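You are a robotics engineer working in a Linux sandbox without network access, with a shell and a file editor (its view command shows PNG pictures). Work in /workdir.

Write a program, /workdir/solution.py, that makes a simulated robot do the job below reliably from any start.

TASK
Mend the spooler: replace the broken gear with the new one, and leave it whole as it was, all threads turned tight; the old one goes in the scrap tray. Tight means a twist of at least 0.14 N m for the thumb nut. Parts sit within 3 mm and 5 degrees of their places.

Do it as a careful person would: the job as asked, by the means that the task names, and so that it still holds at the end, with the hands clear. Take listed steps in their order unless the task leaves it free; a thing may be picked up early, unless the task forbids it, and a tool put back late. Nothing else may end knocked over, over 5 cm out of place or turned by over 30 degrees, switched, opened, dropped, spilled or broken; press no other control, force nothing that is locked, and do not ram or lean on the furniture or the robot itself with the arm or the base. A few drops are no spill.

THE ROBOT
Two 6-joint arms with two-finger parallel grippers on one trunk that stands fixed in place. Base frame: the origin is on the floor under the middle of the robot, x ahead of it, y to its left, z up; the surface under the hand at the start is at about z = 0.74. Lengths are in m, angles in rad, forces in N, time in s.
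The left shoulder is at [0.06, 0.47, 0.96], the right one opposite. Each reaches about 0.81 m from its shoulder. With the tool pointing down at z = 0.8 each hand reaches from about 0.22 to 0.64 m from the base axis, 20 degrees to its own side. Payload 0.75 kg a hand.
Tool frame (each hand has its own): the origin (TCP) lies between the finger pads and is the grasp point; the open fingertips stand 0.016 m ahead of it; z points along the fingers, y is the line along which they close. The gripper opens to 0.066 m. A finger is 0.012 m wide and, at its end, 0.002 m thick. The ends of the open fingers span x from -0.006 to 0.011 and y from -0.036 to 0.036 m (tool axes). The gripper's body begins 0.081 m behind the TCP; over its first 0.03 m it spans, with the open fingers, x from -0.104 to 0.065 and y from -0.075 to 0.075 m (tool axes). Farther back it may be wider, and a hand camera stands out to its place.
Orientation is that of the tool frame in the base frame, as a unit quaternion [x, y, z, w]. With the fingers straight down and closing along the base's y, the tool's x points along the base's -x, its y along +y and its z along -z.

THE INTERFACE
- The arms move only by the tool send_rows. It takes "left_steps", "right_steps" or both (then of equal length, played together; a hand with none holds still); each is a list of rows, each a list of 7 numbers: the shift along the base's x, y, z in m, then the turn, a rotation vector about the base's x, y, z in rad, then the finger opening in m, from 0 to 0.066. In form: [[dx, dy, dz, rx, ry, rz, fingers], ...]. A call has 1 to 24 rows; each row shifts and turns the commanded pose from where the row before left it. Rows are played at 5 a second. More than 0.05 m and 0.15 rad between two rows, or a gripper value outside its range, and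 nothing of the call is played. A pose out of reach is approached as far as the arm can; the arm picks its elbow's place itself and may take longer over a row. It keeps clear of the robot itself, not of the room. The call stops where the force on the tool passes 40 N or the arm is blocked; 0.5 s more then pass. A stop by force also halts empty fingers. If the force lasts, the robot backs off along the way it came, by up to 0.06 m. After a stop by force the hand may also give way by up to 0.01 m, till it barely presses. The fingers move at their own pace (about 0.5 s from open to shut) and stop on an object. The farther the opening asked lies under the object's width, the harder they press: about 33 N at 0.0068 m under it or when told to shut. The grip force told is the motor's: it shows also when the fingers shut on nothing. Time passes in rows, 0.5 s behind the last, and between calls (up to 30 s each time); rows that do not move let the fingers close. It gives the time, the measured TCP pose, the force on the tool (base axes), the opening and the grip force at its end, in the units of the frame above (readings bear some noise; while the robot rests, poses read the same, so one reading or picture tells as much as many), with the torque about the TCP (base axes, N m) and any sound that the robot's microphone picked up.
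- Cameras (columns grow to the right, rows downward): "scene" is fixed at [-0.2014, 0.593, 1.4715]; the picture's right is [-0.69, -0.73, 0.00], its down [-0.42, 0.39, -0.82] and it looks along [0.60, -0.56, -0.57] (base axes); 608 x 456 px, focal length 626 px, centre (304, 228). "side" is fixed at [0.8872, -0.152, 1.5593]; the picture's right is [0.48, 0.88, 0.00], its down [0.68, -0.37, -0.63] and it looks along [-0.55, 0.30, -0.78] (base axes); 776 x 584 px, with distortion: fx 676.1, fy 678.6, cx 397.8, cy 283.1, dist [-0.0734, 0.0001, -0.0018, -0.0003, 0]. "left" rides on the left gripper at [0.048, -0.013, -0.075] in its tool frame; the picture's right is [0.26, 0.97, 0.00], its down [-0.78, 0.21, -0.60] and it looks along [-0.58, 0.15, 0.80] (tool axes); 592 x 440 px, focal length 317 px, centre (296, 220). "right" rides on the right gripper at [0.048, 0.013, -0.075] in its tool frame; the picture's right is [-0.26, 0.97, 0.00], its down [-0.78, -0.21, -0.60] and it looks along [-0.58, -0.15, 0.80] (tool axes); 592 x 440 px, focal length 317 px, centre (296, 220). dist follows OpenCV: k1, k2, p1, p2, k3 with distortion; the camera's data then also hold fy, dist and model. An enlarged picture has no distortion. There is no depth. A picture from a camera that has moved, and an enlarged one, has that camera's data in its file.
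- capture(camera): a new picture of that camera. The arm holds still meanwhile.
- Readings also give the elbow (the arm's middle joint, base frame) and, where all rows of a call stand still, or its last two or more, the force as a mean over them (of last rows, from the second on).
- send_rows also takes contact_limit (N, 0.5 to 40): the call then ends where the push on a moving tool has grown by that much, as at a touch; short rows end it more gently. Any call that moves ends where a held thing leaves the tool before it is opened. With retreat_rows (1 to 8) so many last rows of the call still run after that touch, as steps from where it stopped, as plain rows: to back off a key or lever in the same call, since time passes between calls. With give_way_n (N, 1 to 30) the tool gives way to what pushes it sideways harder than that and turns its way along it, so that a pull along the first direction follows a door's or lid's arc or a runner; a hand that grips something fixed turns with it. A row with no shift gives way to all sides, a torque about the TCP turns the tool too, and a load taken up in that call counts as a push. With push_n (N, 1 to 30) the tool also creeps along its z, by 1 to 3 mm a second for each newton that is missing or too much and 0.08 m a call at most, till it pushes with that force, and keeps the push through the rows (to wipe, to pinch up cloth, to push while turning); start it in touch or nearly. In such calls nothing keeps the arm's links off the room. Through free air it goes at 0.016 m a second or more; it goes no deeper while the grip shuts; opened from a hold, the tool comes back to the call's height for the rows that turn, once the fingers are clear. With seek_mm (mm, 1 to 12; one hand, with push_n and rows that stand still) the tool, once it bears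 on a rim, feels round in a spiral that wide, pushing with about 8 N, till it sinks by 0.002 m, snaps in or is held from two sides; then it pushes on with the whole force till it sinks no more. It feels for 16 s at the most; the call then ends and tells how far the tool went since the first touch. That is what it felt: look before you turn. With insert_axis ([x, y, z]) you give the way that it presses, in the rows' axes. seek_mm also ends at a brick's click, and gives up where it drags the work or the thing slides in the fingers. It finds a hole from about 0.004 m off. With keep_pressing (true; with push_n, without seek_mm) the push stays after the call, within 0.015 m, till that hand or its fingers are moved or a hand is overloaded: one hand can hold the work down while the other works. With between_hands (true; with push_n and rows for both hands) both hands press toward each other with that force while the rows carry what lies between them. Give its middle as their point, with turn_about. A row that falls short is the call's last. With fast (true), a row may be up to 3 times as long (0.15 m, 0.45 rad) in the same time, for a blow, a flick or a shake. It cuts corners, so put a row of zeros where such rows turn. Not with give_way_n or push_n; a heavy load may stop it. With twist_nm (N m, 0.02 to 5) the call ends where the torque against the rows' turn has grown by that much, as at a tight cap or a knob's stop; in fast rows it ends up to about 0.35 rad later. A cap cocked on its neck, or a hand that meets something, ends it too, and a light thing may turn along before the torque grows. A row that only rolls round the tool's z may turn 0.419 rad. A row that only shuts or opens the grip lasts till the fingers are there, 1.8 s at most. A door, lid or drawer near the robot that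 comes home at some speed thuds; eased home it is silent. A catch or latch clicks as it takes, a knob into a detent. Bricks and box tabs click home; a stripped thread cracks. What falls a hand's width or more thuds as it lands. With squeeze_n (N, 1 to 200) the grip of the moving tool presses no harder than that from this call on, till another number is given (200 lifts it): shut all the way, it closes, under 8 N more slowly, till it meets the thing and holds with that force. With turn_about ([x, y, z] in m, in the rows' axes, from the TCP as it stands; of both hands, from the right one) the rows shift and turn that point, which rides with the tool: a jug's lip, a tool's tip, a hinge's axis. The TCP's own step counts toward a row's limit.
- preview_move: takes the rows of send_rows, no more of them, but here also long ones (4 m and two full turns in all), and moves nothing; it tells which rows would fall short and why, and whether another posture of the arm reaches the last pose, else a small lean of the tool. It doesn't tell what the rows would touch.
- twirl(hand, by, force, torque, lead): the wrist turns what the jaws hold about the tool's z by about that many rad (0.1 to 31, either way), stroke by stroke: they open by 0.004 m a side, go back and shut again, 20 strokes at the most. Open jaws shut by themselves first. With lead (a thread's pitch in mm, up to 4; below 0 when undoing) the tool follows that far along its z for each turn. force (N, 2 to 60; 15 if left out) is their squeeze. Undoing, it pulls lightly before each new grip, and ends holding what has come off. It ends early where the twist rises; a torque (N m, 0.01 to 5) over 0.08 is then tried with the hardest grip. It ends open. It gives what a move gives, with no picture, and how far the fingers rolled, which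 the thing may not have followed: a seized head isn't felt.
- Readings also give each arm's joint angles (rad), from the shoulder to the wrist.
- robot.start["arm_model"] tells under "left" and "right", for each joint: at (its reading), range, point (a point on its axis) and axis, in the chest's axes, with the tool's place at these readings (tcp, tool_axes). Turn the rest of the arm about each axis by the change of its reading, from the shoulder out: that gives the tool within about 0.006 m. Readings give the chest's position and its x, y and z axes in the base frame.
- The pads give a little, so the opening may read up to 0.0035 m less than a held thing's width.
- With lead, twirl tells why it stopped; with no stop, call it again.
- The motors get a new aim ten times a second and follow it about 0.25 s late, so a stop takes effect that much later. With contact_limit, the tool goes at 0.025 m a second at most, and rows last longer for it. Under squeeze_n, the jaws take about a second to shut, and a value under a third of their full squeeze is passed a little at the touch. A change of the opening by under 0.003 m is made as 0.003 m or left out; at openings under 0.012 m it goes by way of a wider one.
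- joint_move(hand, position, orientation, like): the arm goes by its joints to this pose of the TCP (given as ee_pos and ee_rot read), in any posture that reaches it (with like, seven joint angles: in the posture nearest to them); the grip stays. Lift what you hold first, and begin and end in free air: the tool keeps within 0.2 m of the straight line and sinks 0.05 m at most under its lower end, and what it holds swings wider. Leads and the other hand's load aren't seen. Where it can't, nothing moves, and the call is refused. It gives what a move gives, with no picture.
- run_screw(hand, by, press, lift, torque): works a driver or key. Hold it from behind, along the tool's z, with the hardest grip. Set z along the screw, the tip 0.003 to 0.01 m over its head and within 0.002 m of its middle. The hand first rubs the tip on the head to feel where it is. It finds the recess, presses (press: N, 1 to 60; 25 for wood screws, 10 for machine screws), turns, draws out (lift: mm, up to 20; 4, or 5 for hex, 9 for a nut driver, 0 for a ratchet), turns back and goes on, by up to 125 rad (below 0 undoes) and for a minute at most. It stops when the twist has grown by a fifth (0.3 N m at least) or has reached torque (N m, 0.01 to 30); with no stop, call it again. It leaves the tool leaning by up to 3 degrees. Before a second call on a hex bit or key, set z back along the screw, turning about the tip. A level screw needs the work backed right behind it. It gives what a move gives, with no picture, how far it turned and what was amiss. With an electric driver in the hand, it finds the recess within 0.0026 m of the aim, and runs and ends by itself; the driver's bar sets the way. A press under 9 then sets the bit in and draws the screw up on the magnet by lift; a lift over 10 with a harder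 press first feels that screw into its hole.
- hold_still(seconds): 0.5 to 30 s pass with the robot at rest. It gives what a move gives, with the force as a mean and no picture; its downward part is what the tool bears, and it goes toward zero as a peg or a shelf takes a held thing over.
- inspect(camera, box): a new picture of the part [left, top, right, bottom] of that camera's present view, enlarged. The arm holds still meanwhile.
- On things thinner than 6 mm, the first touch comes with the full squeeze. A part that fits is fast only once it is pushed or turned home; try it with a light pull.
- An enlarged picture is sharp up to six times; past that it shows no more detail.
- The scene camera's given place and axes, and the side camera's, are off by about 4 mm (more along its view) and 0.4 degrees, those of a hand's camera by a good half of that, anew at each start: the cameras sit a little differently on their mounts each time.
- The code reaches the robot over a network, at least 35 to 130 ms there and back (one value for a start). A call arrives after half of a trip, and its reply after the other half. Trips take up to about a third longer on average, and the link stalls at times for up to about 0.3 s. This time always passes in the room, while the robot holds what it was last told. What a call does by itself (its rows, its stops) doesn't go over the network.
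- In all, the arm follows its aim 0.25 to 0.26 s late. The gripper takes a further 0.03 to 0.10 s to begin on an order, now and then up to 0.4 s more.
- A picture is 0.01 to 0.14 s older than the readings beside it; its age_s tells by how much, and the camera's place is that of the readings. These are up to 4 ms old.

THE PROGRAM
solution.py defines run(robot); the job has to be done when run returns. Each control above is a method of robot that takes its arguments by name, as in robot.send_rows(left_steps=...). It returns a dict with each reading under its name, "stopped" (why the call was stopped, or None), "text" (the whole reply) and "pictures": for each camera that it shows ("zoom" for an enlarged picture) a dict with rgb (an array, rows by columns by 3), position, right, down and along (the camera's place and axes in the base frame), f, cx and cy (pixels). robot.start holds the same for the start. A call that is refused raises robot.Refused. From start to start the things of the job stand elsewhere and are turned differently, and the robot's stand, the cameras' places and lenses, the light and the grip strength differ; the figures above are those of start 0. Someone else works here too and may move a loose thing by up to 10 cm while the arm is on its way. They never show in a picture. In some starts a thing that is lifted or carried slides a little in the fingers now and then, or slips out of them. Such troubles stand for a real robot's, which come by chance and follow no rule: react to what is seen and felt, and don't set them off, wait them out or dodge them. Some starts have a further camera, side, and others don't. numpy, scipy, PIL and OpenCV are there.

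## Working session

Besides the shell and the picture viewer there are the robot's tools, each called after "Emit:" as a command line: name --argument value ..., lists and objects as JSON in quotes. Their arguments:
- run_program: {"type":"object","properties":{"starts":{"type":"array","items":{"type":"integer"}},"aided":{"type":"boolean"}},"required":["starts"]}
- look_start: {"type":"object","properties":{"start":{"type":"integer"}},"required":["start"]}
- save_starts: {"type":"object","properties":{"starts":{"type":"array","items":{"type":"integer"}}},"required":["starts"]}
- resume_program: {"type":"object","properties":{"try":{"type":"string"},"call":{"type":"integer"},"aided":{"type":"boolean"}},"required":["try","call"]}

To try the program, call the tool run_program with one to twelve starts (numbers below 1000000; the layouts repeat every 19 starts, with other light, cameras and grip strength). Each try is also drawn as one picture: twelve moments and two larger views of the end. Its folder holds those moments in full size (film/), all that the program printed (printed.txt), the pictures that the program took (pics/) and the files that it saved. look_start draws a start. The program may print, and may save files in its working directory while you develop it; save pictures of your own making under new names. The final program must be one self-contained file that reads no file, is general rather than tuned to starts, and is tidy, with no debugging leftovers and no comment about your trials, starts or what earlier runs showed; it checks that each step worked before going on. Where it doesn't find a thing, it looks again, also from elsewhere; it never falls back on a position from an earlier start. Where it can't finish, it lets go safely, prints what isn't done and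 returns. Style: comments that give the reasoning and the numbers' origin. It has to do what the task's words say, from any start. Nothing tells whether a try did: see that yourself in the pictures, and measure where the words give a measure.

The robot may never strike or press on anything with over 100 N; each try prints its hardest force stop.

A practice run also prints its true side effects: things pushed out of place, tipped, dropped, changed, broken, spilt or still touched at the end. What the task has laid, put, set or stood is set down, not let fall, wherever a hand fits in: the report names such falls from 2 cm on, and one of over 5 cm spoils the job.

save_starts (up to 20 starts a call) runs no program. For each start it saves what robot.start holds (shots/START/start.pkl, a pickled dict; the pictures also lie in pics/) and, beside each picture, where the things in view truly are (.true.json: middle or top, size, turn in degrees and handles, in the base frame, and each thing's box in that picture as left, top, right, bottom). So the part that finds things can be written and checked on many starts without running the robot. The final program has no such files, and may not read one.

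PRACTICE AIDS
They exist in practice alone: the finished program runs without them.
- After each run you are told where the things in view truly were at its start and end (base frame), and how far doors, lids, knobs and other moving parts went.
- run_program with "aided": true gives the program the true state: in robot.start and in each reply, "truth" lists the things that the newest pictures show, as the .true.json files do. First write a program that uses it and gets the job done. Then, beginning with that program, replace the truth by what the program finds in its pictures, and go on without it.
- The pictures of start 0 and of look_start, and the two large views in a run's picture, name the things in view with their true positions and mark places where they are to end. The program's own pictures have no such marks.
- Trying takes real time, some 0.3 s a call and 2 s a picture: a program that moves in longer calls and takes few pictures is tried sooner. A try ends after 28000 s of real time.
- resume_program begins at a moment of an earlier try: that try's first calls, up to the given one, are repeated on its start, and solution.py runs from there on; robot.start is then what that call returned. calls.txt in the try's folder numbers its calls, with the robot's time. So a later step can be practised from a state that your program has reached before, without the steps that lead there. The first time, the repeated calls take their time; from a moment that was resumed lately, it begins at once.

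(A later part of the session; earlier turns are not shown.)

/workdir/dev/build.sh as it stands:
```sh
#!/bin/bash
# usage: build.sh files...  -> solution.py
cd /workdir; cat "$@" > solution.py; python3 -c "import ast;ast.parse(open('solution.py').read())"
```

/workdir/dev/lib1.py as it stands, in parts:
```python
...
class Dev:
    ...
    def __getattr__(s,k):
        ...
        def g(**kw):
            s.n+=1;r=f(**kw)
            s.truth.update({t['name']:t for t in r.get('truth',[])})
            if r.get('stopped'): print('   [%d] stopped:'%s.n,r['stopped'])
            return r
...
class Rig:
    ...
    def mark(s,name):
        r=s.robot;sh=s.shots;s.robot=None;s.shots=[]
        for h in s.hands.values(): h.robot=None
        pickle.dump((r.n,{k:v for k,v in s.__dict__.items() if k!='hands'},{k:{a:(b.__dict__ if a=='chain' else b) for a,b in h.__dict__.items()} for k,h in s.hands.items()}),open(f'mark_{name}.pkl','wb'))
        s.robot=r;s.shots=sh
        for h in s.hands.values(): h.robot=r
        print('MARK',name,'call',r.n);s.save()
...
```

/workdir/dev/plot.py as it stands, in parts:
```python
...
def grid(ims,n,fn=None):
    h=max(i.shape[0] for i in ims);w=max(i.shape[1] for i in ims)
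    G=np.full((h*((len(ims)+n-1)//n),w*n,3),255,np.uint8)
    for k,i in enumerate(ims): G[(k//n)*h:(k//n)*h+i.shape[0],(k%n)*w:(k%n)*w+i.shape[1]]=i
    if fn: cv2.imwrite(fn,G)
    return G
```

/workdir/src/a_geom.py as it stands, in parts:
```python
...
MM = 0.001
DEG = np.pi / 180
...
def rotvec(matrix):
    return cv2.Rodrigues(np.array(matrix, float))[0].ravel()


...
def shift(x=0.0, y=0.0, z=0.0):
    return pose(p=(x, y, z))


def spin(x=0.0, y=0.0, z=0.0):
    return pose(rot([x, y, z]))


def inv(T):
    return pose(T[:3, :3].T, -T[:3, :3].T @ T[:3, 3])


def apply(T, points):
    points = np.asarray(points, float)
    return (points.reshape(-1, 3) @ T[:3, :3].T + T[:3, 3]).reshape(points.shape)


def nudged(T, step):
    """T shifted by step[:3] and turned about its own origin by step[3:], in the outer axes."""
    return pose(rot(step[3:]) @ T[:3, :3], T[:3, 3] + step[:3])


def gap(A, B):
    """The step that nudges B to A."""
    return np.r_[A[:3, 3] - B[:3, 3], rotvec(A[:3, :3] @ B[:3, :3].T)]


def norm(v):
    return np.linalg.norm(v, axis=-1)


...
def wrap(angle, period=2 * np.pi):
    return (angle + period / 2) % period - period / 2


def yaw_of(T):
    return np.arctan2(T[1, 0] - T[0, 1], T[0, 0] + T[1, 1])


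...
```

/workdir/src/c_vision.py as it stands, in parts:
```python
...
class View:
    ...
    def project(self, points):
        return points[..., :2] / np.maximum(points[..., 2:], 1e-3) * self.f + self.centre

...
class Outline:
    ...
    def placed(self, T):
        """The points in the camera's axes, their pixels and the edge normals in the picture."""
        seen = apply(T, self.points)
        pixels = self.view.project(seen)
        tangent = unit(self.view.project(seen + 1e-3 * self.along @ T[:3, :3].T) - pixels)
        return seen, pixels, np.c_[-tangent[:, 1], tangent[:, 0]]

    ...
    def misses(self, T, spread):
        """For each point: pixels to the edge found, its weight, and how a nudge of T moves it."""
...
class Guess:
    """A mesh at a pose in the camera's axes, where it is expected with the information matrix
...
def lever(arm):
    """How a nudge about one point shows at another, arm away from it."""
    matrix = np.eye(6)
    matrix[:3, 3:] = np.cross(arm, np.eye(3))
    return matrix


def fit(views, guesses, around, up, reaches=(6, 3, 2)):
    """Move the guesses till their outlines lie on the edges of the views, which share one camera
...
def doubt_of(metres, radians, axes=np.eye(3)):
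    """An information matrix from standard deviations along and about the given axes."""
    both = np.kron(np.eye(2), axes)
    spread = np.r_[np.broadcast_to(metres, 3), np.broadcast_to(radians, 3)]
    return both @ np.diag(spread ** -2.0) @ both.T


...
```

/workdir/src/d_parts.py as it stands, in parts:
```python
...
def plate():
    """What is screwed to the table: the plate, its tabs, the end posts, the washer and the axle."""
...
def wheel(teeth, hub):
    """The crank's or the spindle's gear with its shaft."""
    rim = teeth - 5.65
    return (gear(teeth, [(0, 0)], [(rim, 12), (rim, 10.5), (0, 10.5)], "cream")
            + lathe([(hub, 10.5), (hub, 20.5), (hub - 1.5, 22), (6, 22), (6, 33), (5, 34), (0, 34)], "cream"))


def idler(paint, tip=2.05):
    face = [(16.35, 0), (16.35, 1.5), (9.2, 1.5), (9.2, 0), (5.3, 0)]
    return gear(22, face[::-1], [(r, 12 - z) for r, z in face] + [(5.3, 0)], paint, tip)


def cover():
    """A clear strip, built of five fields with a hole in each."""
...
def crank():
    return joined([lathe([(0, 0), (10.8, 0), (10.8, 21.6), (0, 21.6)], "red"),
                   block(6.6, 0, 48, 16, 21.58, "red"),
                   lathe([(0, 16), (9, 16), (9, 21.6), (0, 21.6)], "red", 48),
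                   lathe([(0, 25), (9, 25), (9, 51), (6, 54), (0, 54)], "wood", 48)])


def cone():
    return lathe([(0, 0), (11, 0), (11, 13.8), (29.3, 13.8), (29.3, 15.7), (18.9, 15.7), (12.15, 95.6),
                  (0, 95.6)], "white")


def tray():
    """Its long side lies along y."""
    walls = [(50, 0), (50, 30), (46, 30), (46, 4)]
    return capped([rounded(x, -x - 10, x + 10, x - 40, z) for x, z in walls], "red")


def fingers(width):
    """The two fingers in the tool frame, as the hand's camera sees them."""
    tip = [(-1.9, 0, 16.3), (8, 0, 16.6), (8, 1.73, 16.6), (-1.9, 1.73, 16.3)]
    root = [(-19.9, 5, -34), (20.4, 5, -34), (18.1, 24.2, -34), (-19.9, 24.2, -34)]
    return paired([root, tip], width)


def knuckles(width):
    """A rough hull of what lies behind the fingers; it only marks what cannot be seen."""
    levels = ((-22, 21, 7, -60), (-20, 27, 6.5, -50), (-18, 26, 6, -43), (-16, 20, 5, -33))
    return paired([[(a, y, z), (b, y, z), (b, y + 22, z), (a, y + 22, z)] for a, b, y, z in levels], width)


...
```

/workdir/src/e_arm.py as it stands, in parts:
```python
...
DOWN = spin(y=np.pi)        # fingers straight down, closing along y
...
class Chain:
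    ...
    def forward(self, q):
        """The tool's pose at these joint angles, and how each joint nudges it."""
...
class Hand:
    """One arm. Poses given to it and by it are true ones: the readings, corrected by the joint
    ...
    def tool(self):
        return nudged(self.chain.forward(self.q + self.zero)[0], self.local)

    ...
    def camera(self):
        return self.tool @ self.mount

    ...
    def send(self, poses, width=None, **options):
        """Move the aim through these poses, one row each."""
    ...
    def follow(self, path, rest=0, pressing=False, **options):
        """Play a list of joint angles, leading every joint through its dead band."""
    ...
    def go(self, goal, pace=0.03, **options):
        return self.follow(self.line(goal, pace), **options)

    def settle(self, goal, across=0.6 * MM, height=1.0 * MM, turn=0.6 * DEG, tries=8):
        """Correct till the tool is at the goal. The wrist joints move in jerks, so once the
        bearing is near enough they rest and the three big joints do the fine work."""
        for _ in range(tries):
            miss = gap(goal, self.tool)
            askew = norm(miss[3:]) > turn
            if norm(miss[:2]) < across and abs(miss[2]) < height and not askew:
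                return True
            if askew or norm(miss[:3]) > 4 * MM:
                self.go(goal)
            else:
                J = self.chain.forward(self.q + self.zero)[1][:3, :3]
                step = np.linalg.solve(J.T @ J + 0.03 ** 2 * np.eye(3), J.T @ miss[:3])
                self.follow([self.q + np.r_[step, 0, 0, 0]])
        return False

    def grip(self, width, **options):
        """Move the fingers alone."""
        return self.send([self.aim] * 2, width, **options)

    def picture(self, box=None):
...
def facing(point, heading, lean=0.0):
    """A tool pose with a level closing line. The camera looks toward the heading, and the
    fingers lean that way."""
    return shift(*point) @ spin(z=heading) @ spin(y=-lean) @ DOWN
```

View /tmp/v.png

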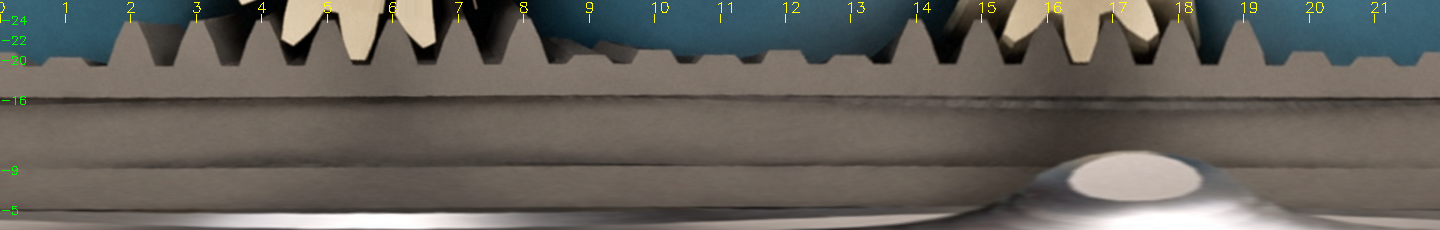

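```bash
cd /workdir; cat > src/f_bench.py <<'E'


# ---------------------------------------------------------------- what is known of the bench

# How far a thing may be from its noted pose: along and about x, y, z (mm, degrees).
HINGED = (0.15, 0.15, 0.15, 0.3, 0.3, 2)     # the two gears that stay
SEATED = (0.3, 0.3, 0.4, 0.6, 0.6, 3)        # a bore has about 0.3 mm of play
LYING = (4, 4, 0.3, 0.4, 0.4, 6)
FREE = (4, 4, 4, 4, 4, 6)
HELD = (2, 0.5, 2, 1, 4, 3)                  # in the tool's axes: the pads fix y, and little else


def doubt_from(slack, axes):
    return doubt_of(np.multiply(slack[:3], MM), np.multiply(slack[3:], DEG), axes)


class Thing:
    """T is its pose in the bench frame, or None while it is lost or held."""

    def __init__(self, name, mesh, seat=None, slack=SEATED, **traits):
        self.name, self.mesh, self.seat, self.T, self.slack = name, mesh, seat, seat, slack
        self.middle = (mesh.low + mesh.high) / 2
        self.radius = norm(mesh.high - mesh.low) / 2
        self.grip = None    # its pose in the tool frame while it is held
        self.__dict__.update(traits)


class Bench:
    """The spooler's pose B, the things round it, and the hands' errors. A Kalman filter holds
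    B and, for each hand, six joint offsets and a small rest that fades as the hand moves on."""

    REST = np.repeat([0.6 * MM, 0.2 * DEG], 3) ** 2

    def __init__(self, robot):
        self.robot = robot
        self.hands = [Hand(robot, "left"), Hand(robot, "right")]
        self.B = shift(z=0.74)
        self.P = np.zeros((30, 30))
        self.P[:6, :6] = np.diag(np.array([0.02, 0.02, 0.004, 0.1 * DEG, 0.1 * DEG, 2 * DEG]) ** 2)
        for hand, slot in zip(self.hands, (6, 18)):
            hand.joint_slots, hand.rest_slots = slice(slot, slot + 6), slice(slot + 6, slot + 12)
            hand.looked_from = hand.tool
            # The task tells of 2 to 6 degrees at the fingertips, but only some millimetres.
            J = hand.chain.forward(hand.q)[1][:3]
            self.P[hand.joint_slots, hand.joint_slots] = np.linalg.inv(
                np.diag((np.array([1, 1, 1.5, 3, 3, 3]) * DEG) ** -2) + J.T @ J / (5 * MM) ** 2)
            self.P[hand.rest_slots, hand.rest_slots] = np.diag(self.REST)

        stubs = np.where(np.isin(np.arange(22), [20, 21, 0, 1, 9, 10, 11, 12, 13]), -1.3, 2.05)
        axle = shift(z=16 * MM)
        self.plate = Thing("spooler", plate(), np.eye(4))
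        self.wheels = [Thing("crank gear", wheel(36, 10), shift(y=CRANK_Y * MM) @ axle, HINGED),
                       Thing("spindle gear", wheel(16, 8), shift(y=SPINDLE_Y * MM) @ axle, HINGED)]
        self.old = Thing("broken gear", idler("grey", stubs), axle)
        self.new = Thing("new gear", idler("orange"), axle, LYING)
        self.cover = Thing("cover", cover(), shift(z=30 * MM))
        self.nut = Thing("thumb nut", nut(), shift(z=36 * MM))
        self.crank = Thing("crank", crank(), shift(0, CRANK_Y * MM, 38 * MM))
        self.cone = Thing("cone", cone(), shift(0, SPINDLE_Y * MM, 38 * MM))
        self.tray = Thing("scrap tray", tray(), None, LYING)
        self.new.T = None
        self.things = [*self.wheels, self.old, self.new, self.cover, self.nut, self.crank, self.cone, self.tray]

    def place(self, thing):
        """A thing's pose in the base frame."""
        return self.B @ thing.T

    @staticmethod
    def own_fingers(hand):
        return [(fingers(hand.width) + knuckles(hand.width)).moved(inv(hand.mount))]

    @staticmethod
    def find_mount(hand):
        """Each camera sits a few mm off its told place; its own fingers show by how much."""
        view, T = hand.picture(), inv(hand.mount)
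        guess = Guess(fingers(hand.width), inv(hand.told_mount), doubt_of(3 * MM, 0.3 * DEG), start=T)
        fit([view], [guess], [knuckles(hand.width).moved(T)], -T[:3, 2], (16, 8, 4, 2, 2))
        hand.mount = inv(guess.T)
        return guess.support > 0.5

    def expectation(self, hand):
        """How the filter's state nudges the spooler's pose in this hand's camera."""
        moved, rest = gap(hand.tool, hand.looked_from), hand.rest_slots
        keep = np.exp(-norm(moved[:3]) / 0.1 - norm(moved[3:]) / 0.8)
        hand.looked_from, hand.local = hand.tool, hand.local * keep
        self.P[rest] *= keep
        self.P[:, rest] *= keep
        self.P[rest, rest] += np.diag(self.REST) * (1 - 0.9 * keep ** 2)
        H = np.zeros((6, 30))
        H[:, :6] = np.kron(np.eye(2), hand.camera[:3, :3].T)
        H[:, rest] = -H[:, :6] @ lever(self.B[:3, 3] - hand.tool[:3, 3])
        H[:, hand.joint_slots] = H[:, rest] @ hand.chain.forward(hand.q + hand.zero)[1]
        return H

    def learn(self, H, guess):
        S = H @ self.P @ H.T
        gain = self.P @ H.T @ np.linalg.inv(S)
        step = gain @ gap(guess.T, guess.prior)
        self.P -= gain @ (S - guess.covariance) @ gain.T
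        self.B = nudged(self.B, step[:6])
        for hand in self.hands:
            hand.zero = hand.zero + step[hand.joint_slots]
            hand.local = hand.local + step[hand.rest_slots]

    def look(self, hand, focus=None, reach=0):
        """Take a picture, and an enlarged one of the thing in focus; fit all that should show."""
        views = [hand.picture()]
        H = self.expectation(hand)
        T0, around = inv(hand.camera) @ self.B, self.own_fingers(hand)
        guesses = {self.plate: Guess(self.plate.mesh, T0, np.linalg.inv(H @ self.P @ H.T))}
        for thing in self.things:
            if thing is hand.held:
                T = inv(hand.mount)
                guesses[thing] = Guess(thing.mesh, T @ thing.grip, doubt_from(HELD, T[:3, :3]))
            elif thing.T is not None:
                guesses[thing] = Guess(thing.mesh, T0 @ thing.T, doubt_from(thing.slack, T0[:3, :3]), True)
        if focus is not None and focus.radius < 0.035:
            middle = apply(guesses[focus].T, focus.middle)
            half = np.array([1.35, 1]) * (focus.radius + 4 * MM) / middle[2] * views[0].f
            centre = np.clip(views[0].project(middle), half, views[0].size - half)
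            views.append(hand.picture([int(v) for v in (*(centre - half), *(centre + half))]))
        fit(views, list(guesses.values()), around, T0[:3, 2], (10, 6, 4, 2, 2) if reach else (6, 3, 2))
        self.learn(H, guesses[self.plate])
        T0 = guesses[self.plate].T
        for thing, guess in guesses.items():
            if guess.support > 0.25 and guess.count > 20 and thing is not self.plate:
                if thing is hand.held:
                    thing.grip = hand.mount @ guess.T
                elif thing.slack in (LYING, FREE):
                    thing.T = inv(T0) @ guess.T
        return views, guesses
E
python3 - <<'E'
s=open('/workdir/src/e_arm.py').read()
a=s.index('    def settle(');b=s.index('    def grip(')
s=s[:a]+'''    def miss(self, goal, point):
        """The step from the tool's pose to the goal, at a point that rides with the tool."""
        return gap(goal @ shift(*point), self.tool @ shift(*point))

    def creep(self, step, point, **options):
        """Shift a point that rides with the tool. The wrist joints move in jerks of about half a
        degree, so they rest and the three big joints do the fine work."""
        T, jacobian = self.chain.forward(self.q + self.zero)
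        J = (lever(T[:3, :3] @ point) @ jacobian)[:3, :3]
        turn = np.linalg.solve(J.T @ J + 0.03 ** 2 * np.eye(3), J.T @ step)
        return self.follow([self.q + np.r_[turn, 0, 0, 0]], **options)

    def settle(self, goal, point=(0, 0, 0), across=0.6 * MM, height=1.5 * MM, turn=0.8 * DEG, tries=8):
        """Correct till the point is where the goal puts it."""
        for _ in range(tries):
            miss = self.miss(goal, point)
            askew = norm(miss[3:]) > turn
            if norm(miss[:2]) < across and abs(miss[2]) < height and not askew:
                return True
            if askew or norm(miss[:3]) > 4 * MM:
                self.go(goal)
            else:
                self.creep(miss[:3], point)
        return False

'''+s[b:]
open('/workdir/src/e_arm.py','w').write(s)
E
cat > dev/lib2.py <<'E'
import pickle,time,glob
np.set_printoptions(precision=2,suppress=True,linewidth=220)
U=np.array([1e3,1e3,1e3,57.3,57.3,57.3])
class Dev:
    def __init__(s,robot): s.r=robot;s.n=0;s.start=robot.start;s.Refused=robot.Refused;s.truth={t['name']:t for t in robot.start.get('truth',[])}
    def __getattr__(s,k):
        f=getattr(s.r,k)
        def g(**kw):
            s.n+=1;r=f(**kw)
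            s.truth.update({t['name']:t for t in r.get('truth',[])})
            if r.get('stopped'): print('   [%d] stopped:'%s.n,r['stopped'][:90])
            return r
        return g
def drawfit(view,guesses,gamma=0.8,text=''):
    im=np.ascontiguousarray(np.uint8(255*(view.rgb[...,::-1]/255.)**gamma))
    for g in guesses:
        for o in g.outlines:
            if o.view is not view: continue
            _,px,_=o.placed(g.T)
            w=o.misses(g.T,1.5*view.blur)[1] if hasattr(o,'found') else np.ones(len(px))
            for p,v in list(zip(px,w))[::2]:
                cv2.circle(im,tuple(np.int32(p*16)),12,(0,255,0) if v>0.4 else (255,0,255),-1,cv2.LINE_AA,4)
    cv2.putText(im,text,(5,im.shape[0]-8),0,.55,(0,255,255),2)
    return im
def look(b,h,tag,focus=None,**kw):
    V,G=b.look(h,focus,**kw);n=b.robot.n
    p=G[b.plate]
    print('[%d] look'%n,tag,'plate %.2f/%d'%(p.support,p.count),gap(p.T,p.prior)*U,'|',' '.join('%s %.2f/%d'%(t.name.split()[0],g.support,g.count) for t,g in G.items() if g.shown>20 and t is not b.plate))
    if focus is not None:
        g=G[focus];R=np.kron(np.eye(2),(h.mount if h.held is focus else inv(p.T))[:3,:3])
        print('      focus',focus.name,R@gap(g.T,g.prior if h.held is focus else p.T@inv(p.prior)@g.prior)*U,'sd',np.sqrt(np.diag(R@g.covariance@R.T))*U)
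    for k,v in enumerate(V): cv2.imwrite('f%04d_%d.jpg'%(n,k),drawfit(v,G.values(),text=f'{n} {tag}'))
    return V,G
def tr(b,*names):
    for n in names:
        t=b.robot.truth.get(n);print('   truth',n,t and {k:v for k,v in t.items() if k in('centre','yaw','tilt')})
def up(T,z): return shift(0,0,z)@T
def settle(h,T,tag,point=(0,0,0),**kw):
    n=h.robot.n;ok=h.settle(T,point,**kw);print('settle',tag,ok,h.robot.n-n,h.miss(T,point)*U)
def mark(b,name):
    H=[{a:(v.__dict__ if a=='chain' else v.name if a=='held' and v else v) for a,v in h.__dict__.items() if a!='robot'} for h in b.hands]
    pickle.dump((b.robot.n,b.B,b.P,H,[(t.T,t.grip,t.slack) for t in b.things]),open(f'mark_{name}.pkl','wb'));print('MARK',name,'call',b.robot.n)
def blank(robot):
    st=pickle.load(open('/workdir/shots/8/start.pkl','rb'));robot.start,keep=st,robot.start;b=Bench(robot);robot.start=keep;return b
def restore(robot,path):
    b=blank(robot);robot.n,b.B,b.P,H,TT=pickle.load(open(path,'rb'))
    for t,v in zip(b.things,TT): t.T,t.grip,t.slack=v
    for h,d in zip(b.hands,H):
        for a,v in d.items():
            if a=='chain': h.chain.__dict__.update(v)
            elif a=='held' and v: h.held=[t for t in b.things if t.name==v][0]
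            else: setattr(h,a,v)
    return b
def restore_old(robot,path):
    b=blank(robot);robot.n,d,H=pickle.load(open(path,'rb'));b.B=d['B'];b.P=d['P']
    for h in b.hands:
        for a,v in H[h.side].items():
            if a=='chain': h.chain.__dict__.update(v)
            elif a!='robot': setattr(h,a,v)
    return b
E
cat > dev/exp7.py <<'E'
def pick(b,h,t,grasp,opening,tag):
    """grasp(): tool pose in base frame"""
    G=grasp();h.go(up(G,.12-(G[2,3]-.74)+.02),width=.066);h.go(up(G,.045),rest=1);look(b,h,tag+' far',t,reach=1)
    G=grasp();h.go(up(G,.018),width=opening);settle(h,up(G,.018),tag+' near',across=1*MM);look(b,h,tag+' near',t)
    G=grasp();h.go(G,pace=.006);settle(h,G,tag,across=1*MM,height=.8*MM)
    h.grip(0);print('grip',h.width,h.miss(G,(0,0,0))*U,h.force)
    t.grip=inv(h.tool)@b.place(t);t.T=None;h.held=t
    h.go(up(h.tool,.03),pace=.006);look(b,h,tag+' lifted',t);print('   in hand',t.grip[:3,3]*1e3,rotvec(t.grip[:3,:3]@DOWN[:3,:3])/DEG)
def run(robot):
    robot=Dev(robot);b=restore_old(robot,'/workdir/runs/014_start8/mark_bare.pkl');h=b.hands[0]
    def put(t,x,y,yaw,tilt=0): t.T=shift(x-.37,y-.064,0)@spin(z=yaw*DEG);t.slack=LYING
    put(b.new,.225,.051,29);put(b.nut,.279,.108,0);put(b.cover,.392,.340,0);put(b.cone,.261,-.035,0);put(b.tray,.249,.304,25);b.old.T=None
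    b.crank.T=shift(-.09,.110+.0108,0)@spin(x=-18*DEG)@shift(y=-.0108);b.crank.slack=FREE
    look(b,h,'start')
    t=b.new
    def grasp():
        T=b.place(t);hd=-90*DEG+wrap(yaw_of(T),PITCH)
        return facing(apply(T,[0,0,.018]),hd)@shift(x=-.003)
    pick(b,h,t,grasp,.060,'new')
    h.go(up(h.tool,.06))
    goal=lambda z:b.B@shift(z=z)@spin(z=round((-90*DEG-(yaw_of(inv(t.grip)@DOWN)))/PITCH)*PITCH)@inv(t.grip)
    h.go(goal(.08));h.go(goal(.05));look(b,h,'over',t);settle(h,goal(.049),'over',t.grip[:3,3]);look(b,h,'over',t)
    mark(b,'gear')
    pt=t.grip[:3,3]
    for off in ((0,0),(1,0),(0,1.5),(-2,0)):
        O=shift(off[0]*MM,off[1]*MM,0)
        settle(h,O@goal(.034),'hover',pt);look(b,h,'hover',t);pt=t.grip[:3,3];settle(h,O@goal(.033),'hover',pt)
        for z in (30,27,24,21,18,15,12):
            h.go(O@goal(z*MM),pressing=True);print(off,z,-h.miss(goal(.016),pt)*U,h.force,h.width)
        look(b,h,'down',t);tr(b,'new gear')
        h.go(goal(.036),pace=.005,pressing=True)
E
dev/build.sh src/*.py dev/lib2.py dev/exp7.py
```

```text
(no output)
```

Emit:
resume_program --try "014_start8" --call 274 --aided true

```text
start 8: the program crashed; ended at 328 s after 32 calls; force stops 0; side effects: none; picture: runs/017_start8/film.png
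truly, at the start (base frame, m): crank gear middle [0.37, 0.122, 0.773], turned -90.0 degrees; spindle gear middle [0.37, 0.026, 0.773], turned -90.0 degrees; new gear middle [0.225, 0.051, 0.746], turned -61.0 degrees; gear cover middle [0.37, 0.082, 0.773], turned -90.0 degrees; thumb nut middle [0.37, 0.064, 0.782], turned -90.0 degrees; spooler crank middle [0.37, 0.145, 0.805], turned -90.0 degrees; winding cone middle [0.37, 0.026, 0.826], turned -90.0 degrees; broken gear middle [0.37, 0.064, 0.762], turned -82.0 degrees; scrap tray top [0.244, 0.302, 0.744], turned -66.0 degrees; leaflet middle [0.589, 0.182, 0.873], turned -92.0 degrees; scrap tray middle [0.244, 0.302, 0.755], turned -66.0 degrees
truly, at the end (base frame, m): crank gear middle [0.37, 0.122, 0.773], turned -89.0 degrees; spindle gear middle [0.37, 0.026, 0.773], turned -90.0 degrees; new gear middle [0.225, 0.051, 0.746], turned -61.0 degrees; gear cover middle [0.392, 0.358, 0.743], turned -90.0 degrees; thumb nut middle [0.279, 0.108, 0.746], turned -70.0 degrees; spooler crank middle [0.28, 0.198, 0.762], turned -91.0 degrees; winding cone middle [0.299, -0.1, 0.762], turned -162.0 degrees; broken gear middle [0.247, 0.302, 0.75], turned -58.0 degrees; scrap tray top [0.249, 0.304, 0.744], turned -65.0 degrees; leaflet middle [0.589, 0.182, 0.873], turned -92.0 degrees; scrap tray middle [0.249, 0.304, 0.755], turned -65.0 degrees
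[275] look start plate 0.62/464 [ 0.11 -0.2  -0.03  0.19 -0.   -0.03] | crank 0.58/377 spindle 0.57/226 cone 0.44/67
[279] look new far plate 0.51/205 [-0.15  0.49  0.1  -0.17 -0.01  0.01] | spindle 0.60/161 new 0.63/816 thumb 0.65/33 cone 0.34/144
      focus new gear [-0.26 -0.51 -0.08 -0.33 -0.08 -7.97] sd [0.06 0.09 0.23 0.29 0.29 0.09]
settle new near False 8 [  1.06  -0.98 -33.97  -0.36  -0.25   7.45]
[290] look new near plate 0.51/194 [-0.14  0.07  0.18 -0.04 -0.03 -0.  ] | spindle 0.62/112 new 0.64/830 thumb 0.64/55 cone 0.33/139
      focus new gear [-0.17  0.05 -0.04 -0.16 -0.05  0.03] sd [0.06 0.09 0.21 0.28 0.28 0.09]
settle new False 8 [  0.79  -1.9  -50.46  -0.49  -0.43   7.39]
grip 0.0 [  1.18  -1.92 -50.47  -0.52  -0.51   7.47] [-0.37  1.24  0.5 ]
[303] look new lifted plate 0.55/356 [ 0.05  0.31  0.24 -0.03  0.04  0.03] | spindle 0.52/71 new 0.02/19 cone 0.00/0
      focus new gear [-0.72 -0.07 -0.2  -0.07  0.73 -0.58] sd [0.93 0.43 1.9  0.96 3.14 1.36]
   in hand [ 0.29  1.47 68.46] [   0.85   -1.21 -113.83]
Traceback (most recent call last):
  File "solution.py", line 941, in run
    h.go(goal(.08));h.go(goal(.05));look(b,h,'over',t);settle(h,goal(.049),'over',t.grip[:3,3]);look(b,h,'over',t)
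                    ~~~~^^^^^^^^^^^
  File "solution.py", line 685, in go
    return self.follow(self.line(goal, pace), **options)
           ~~~~~~~~~~~^^^^^^^^^^^^^^^^^^^^^^^^^^^^^^^^^^
  File "solution.py", line 661, in follow
    reply = self.send(poses + poses[-1:] * rest, **options)
  File "solution.py", line 639, in send
    reply = self.robot.send_rows(**{self.side + "_steps": rows}, **options)
  File "solution.py", line 868, in g
    s.n+=1;r=f(**kw)
             ~^^^^^^
Refused: row 1 steps farther than a row can; nothing moved
```

View /workdir/runs/017_start8/film.png

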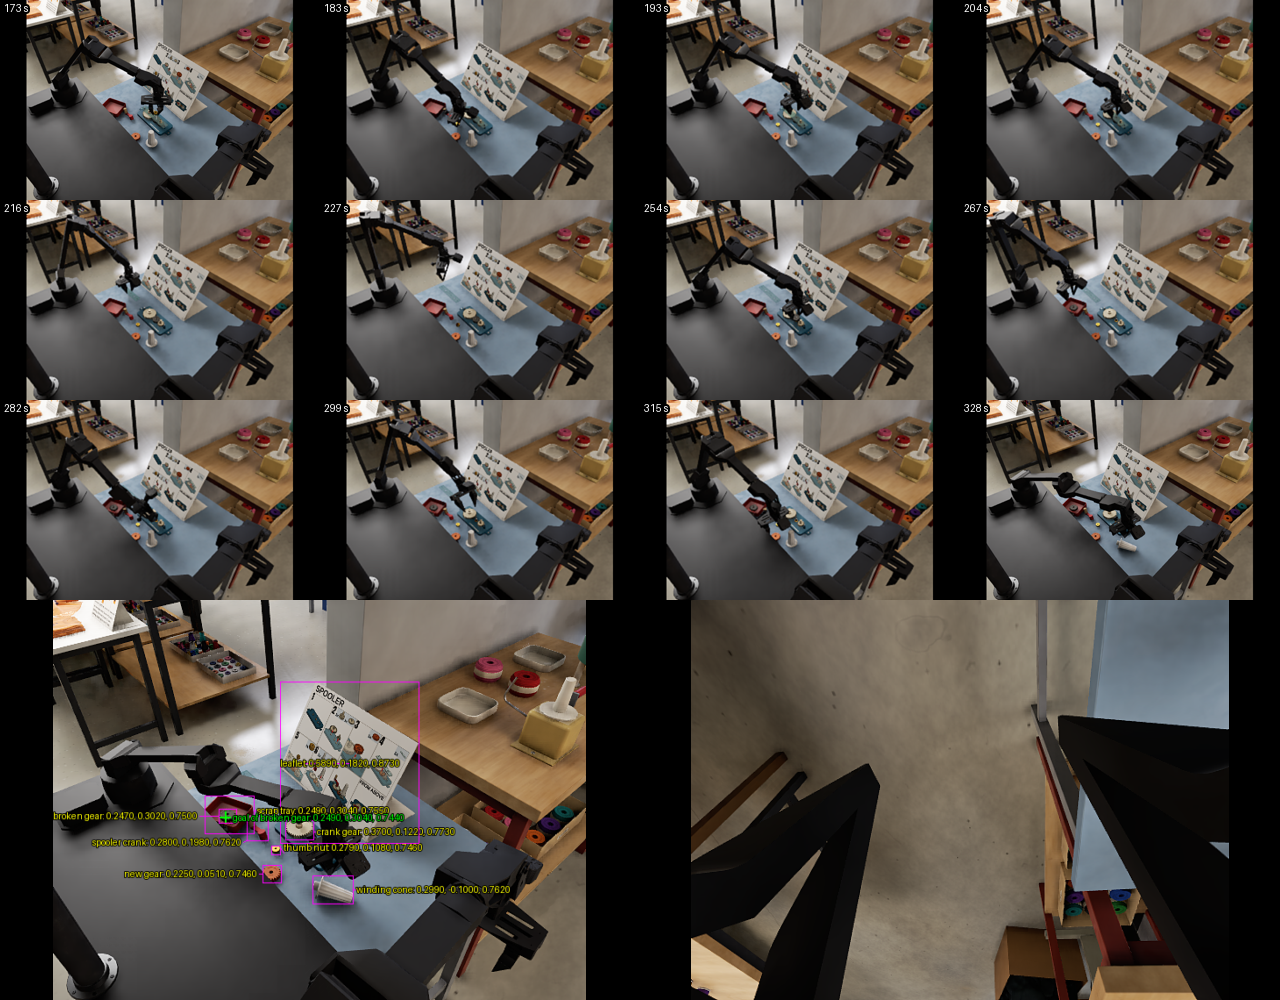

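```bash
cd /workdir; cat > dev/sh.py <<'E'
import sys,glob,cv2
from plot import grid
run=sorted(glob.glob('/workdir/runs/'+sys.argv[1]+'*'))[-1]
fs=sorted(glob.glob(run+'/f*.jpg'))
if len(sys.argv)>2:
    lo,hi=int(sys.argv[2]),int(sys.argv[3]);fs=[f for f in fs if lo<=int(f.split('/')[-1][1:5])<=hi]
fs=fs[:12]
grid([cv2.imread(f) for f in fs],3 if len(fs)<=9 else 4,'/tmp/v.png');print(len(fs))
E
dev/py dev/sh.py 017; cat runs/017_start8/calls.txt | tail -34
```

```text
7
272 299.1 s inspect
273 299.2 s inspect
274 301.6 s send_rows
275 301.8 s capture
276 303.9 s send_rows
277 305.1 s send_rows
278 305.2 s capture
279 305.4 s inspect
280 306.4 s send_rows
281 307.2 s send_rows
282 308.1 s send_rows
283 308.9 s send_rows
284 309.7 s send_rows
285 310.5 s send_rows
286 311.3 s send_rows
287 312.1 s send_rows
288 312.9 s send_rows
289 313.1 s capture
290 313.2 s inspect
291 314.1 s send_rows
292 314.9 s send_rows
293 315.7 s send_rows
294 316.6 s send_rows
295 317.4 s send_rows
296 318.2 s send_rows
297 319.0 s send_rows
298 319.8 s send_rows
299 320.7 s send_rows
300 322.1 s send_rows
301 323.9 s send_rows
302 324.0 s capture
303 324.1 s inspect
304 325.5 s send_rows
305 327.5 s send_rows
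```

View /tmp/v.png

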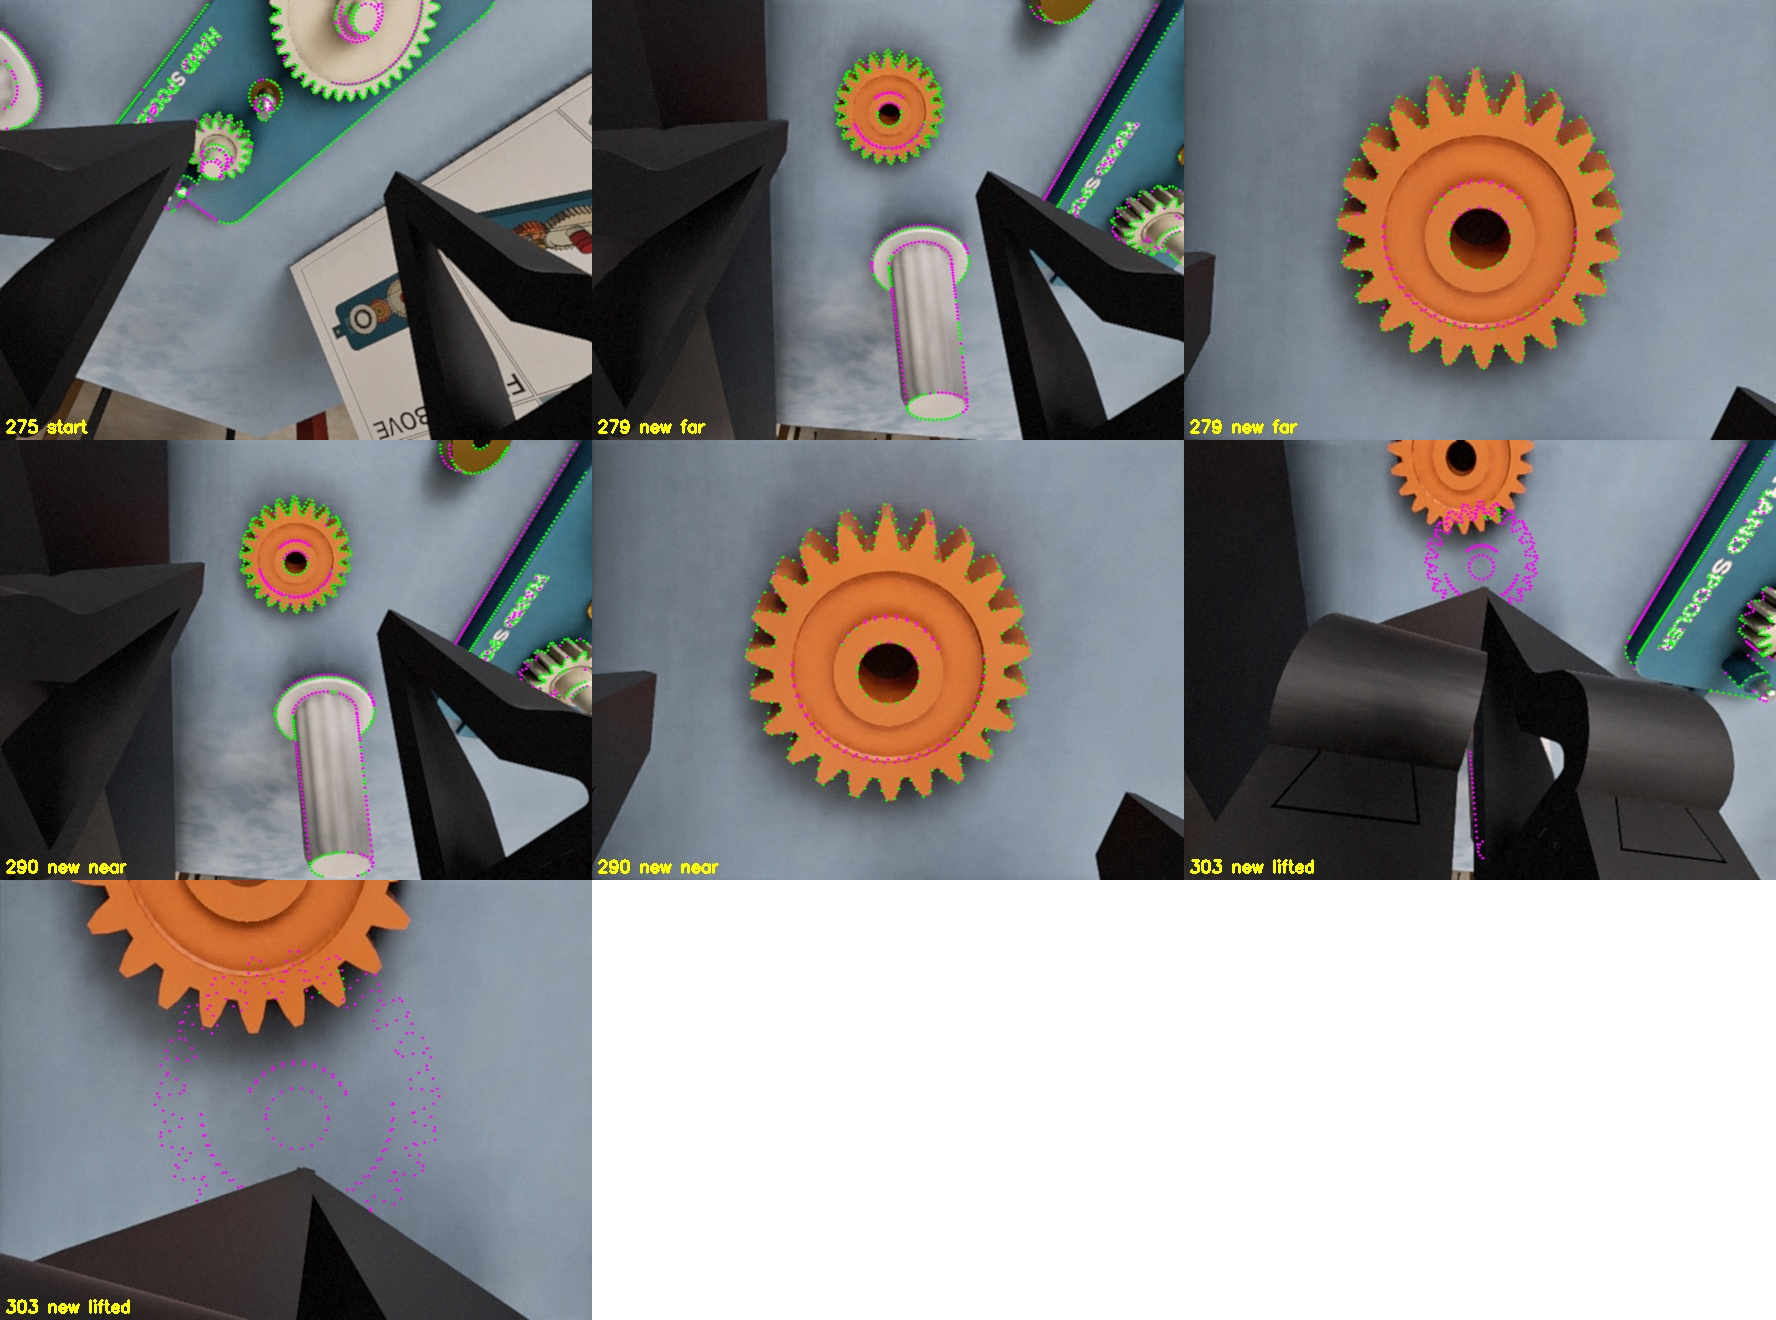

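```bash
cd /workdir; cat > dev/exp8.py <<'E'
def run(robot):
    robot=Dev(robot);b=restore_old(robot,'/workdir/runs/014_start8/mark_bare.pkl');h=b.hands[0]
    def prev(*Ts):
        part=[h.aim]+list(Ts);return robot.preview_move(left_steps=[[*map(float,gap(q,p)),.066] for p,q in zip(part,part[1:])])
    r=prev(facing([.225,.051,.9],-90*DEG),facing([.225,.051,.758],-90*DEG));print({k:v for k,v in r.items()})
    r=prev(facing([.3,.051,.9],-90*DEG),facing([.3,.051,.758],-90*DEG));print(r['text'])
    r=prev(facing([.6,.0,.9],-90*DEG));print(r['text'])
    for hd,ln in ((-90,0),(-60,0),(-30,0),(0,0),(-135,0),(-180,0),(-180,20),(-180,10)):
        for x in (.19,.21,.23,.25,.27):
            r=prev(facing([x,.1,.95],hd*DEG,ln*DEG),facing([x,.1,.758],hd*DEG,ln*DEG));print(hd,ln,x,r['text'][:200].replace('\n',' '))
    h.go(facing([.225,.051,.9],-90*DEG));r=h.send([up(h.aim,-.03*k) for k in range(1,5)]);print(r['text']);print(h.aim[:3,3],h.tool[:3,3])
    r=h.send([up(h.aim,.01)]);print(r['text']);print(h.aim[:3,3],h.tool[:3,3])
    r=h.send([up(h.aim,.04)]);print(r['text']);print(h.aim[:3,3],h.tool[:3,3])
E
dev/build.sh src/*.py dev/lib2.py dev/exp8.py
```

```text
(no output)
```

Emit:
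resume_program --try "014_start8" --call 274 --aided true

```text
start 8: the program ran to its end; ended at 311 s after 47 calls; force stops 0; side effects: none; picture: runs/018_start8/film.png
truly, at the start (base frame, m): crank gear middle [0.37, 0.122, 0.773], turned -90.0 degrees; spindle gear middle [0.37, 0.026, 0.773], turned -90.0 degrees; new gear middle [0.225, 0.051, 0.746], turned -61.0 degrees; gear cover middle [0.37, 0.082, 0.773], turned -90.0 degrees; thumb nut middle [0.37, 0.064, 0.782], turned -90.0 degrees; spooler crank middle [0.37, 0.145, 0.805], turned -90.0 degrees; winding cone middle [0.37, 0.026, 0.826], turned -90.0 degrees; broken gear middle [0.37, 0.064, 0.762], turned -82.0 degrees; scrap tray top [0.244, 0.302, 0.744], turned -66.0 degrees; leaflet middle [0.589, 0.182, 0.873], turned -92.0 degrees; scrap tray middle [0.244, 0.302, 0.755], turned -66.0 degrees
truly, at the end (base frame, m): crank gear middle [0.37, 0.122, 0.773], turned -89.0 degrees; spindle gear middle [0.37, 0.026, 0.773], turned -90.0 degrees; new gear middle [0.225, 0.051, 0.746], turned -61.0 degrees; gear cover middle [0.392, 0.358, 0.743], turned -90.0 degrees; thumb nut middle [0.279, 0.108, 0.746], turned -70.0 degrees; spooler crank middle [0.28, 0.198, 0.762], turned -91.0 degrees; winding cone middle [0.261, -0.035, 0.788], turned -90.0 degrees; broken gear middle [0.247, 0.302, 0.75], turned -58.0 degrees; scrap tray top [0.249, 0.304, 0.744], turned -65.0 degrees; scrap tray middle [0.249, 0.304, 0.755], turned -65.0 degrees; leaflet middle [0.589, 0.182, 0.873], turned -92.0 degrees
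03]
left_ft_force: [0.1, -0.5, 1.5]
left_wrist_torque: [0.11, 0.0, 0.01]
left_grip_width: 0.0655
left_grasp_force: 0.1
left_joint angles: [1.183, 0.511, 0.0, 1.651, 0.061, 0.953, -0.358]
left_elbow: [0.1349, 0.286, 1.193]
left hand out of reach, approached as far as the arm can: row 4 (row 4: the arm would meet the robot's body; short by 0.028 m and 0.0 rad)
right_ee_pos: [0.2797, -0.4496, 1.0025]
right_ee_rot: [0.0, 1.0, 0.0, 0.004]
right_ft_force: [0.1, 0.2, 0.2]
right_wrist_torque: [-0.02, -0.02, 0.04]
right_grip_width: 0.0659
right_grasp_force: 0.1
right_joint angles: [0.094, -0.449, 0.0, 2.199, -0.002, 1.382, 0.094]
right_elbow: [-0.016, -0.4771, 1.256]
left joints allow a turn about the tool's z of: [2.618, 0.0]
chest position: [-0.0, 0.0, 0.96]
chest axes: [[1.0, 0.0, 0.0], [0.0, 1.0, 0.0], [0.0, 0.0, 1.0]]
[0.23 0.04 0.8 ] [0.22 0.05 0.82]
time_s: 310.3
left_ee_pos: [0.2211, 0.0497, 0.8261]
left_ee_rot: [0.683, 0.73, -0.025, -0.006]
left_ft_force: [1.0, -0.5, -1.0]
left_wrist_torque: [-0.07, -0.05, -0.01]
left_grip_width: 0.0655
left_grasp_force: 0.0
left_joint angles: [1.182, 0.511, 0.0, 1.651, 0.061, 0.97, -0.358]
left_elbow: [0.1349, 0.286, 1.193]
right_ee_pos: [0.2797, -0.4496, 1.0025]
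right_ee_rot: [0.0, 1.0, 0.0, 0.004]
right_ft_force: [-0.7, 0.1, -0.7]
right_wrist_torque: [-0.03, 0.01, 0.0]
right_grip_width: 0.0659
right_grasp_force: 0.0
right_joint angles: [0.094, -0.449, 0.0, 2.199, -0.002, 1.382, 0.094]
right_elbow: [-0.016, -0.4771, 1.256]
left joints allow a turn about the tool's z of: [2.618, -3.316]
chest position: [-0.0, 0.0, 0.96]
chest axes: [[1.0, 0.0, 0.0], [0.0, 1.0, 0.0], [0.0, 0.0, 1.0]]
[0.23 0.04 0.81] [0.22 0.05 0.82]
time_s: 311.1
left_ee_pos: [0.2204, 0.0504, 0.8601]
left_ee_rot: [0.684, 0.729, -0.024, -0.013]
left_ft_force: [0.7, -0.7, -2.5]
left_wrist_torque: [-0.04, 0.0, 0.01]
left_grip_width: 0.0655
left_grasp_force: 0.1
left_joint angles: [1.182, 0.459, 0.0, 1.609, 0.061, 1.079, -0.354]
left_elbow: [0.1309, 0.2981, 1.2031]
right_ee_pos: [0.2797, -0.4496, 1.0025]
right_ee_rot: [0.0, 1.0, 0.0, 0.004]
right_ft_force: [-0.6, 0.1, -0.3]
right_wrist_torque: [-0.04, 0.02, 0.01]
right_grip_width: 0.0659
right_grasp_force: 0.1
right_joint angles: [0.094, -0.449, 0.0, 2.199, -0.002, 1.382, 0.094]
right_elbow: [-0.016, -0.4771, 1.256]
left joints allow a turn about the tool's z of: [2.618, -3.316]
chest position: [-0.0, 0.0, 0.96]
chest axes: [[1.0, 0.0, 0.0], [0.0, 1.0, 0.0], [0.0, 0.0, 1.0]]
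[0.23 0.04 0.85] [0.22 0.05 0.86]
```

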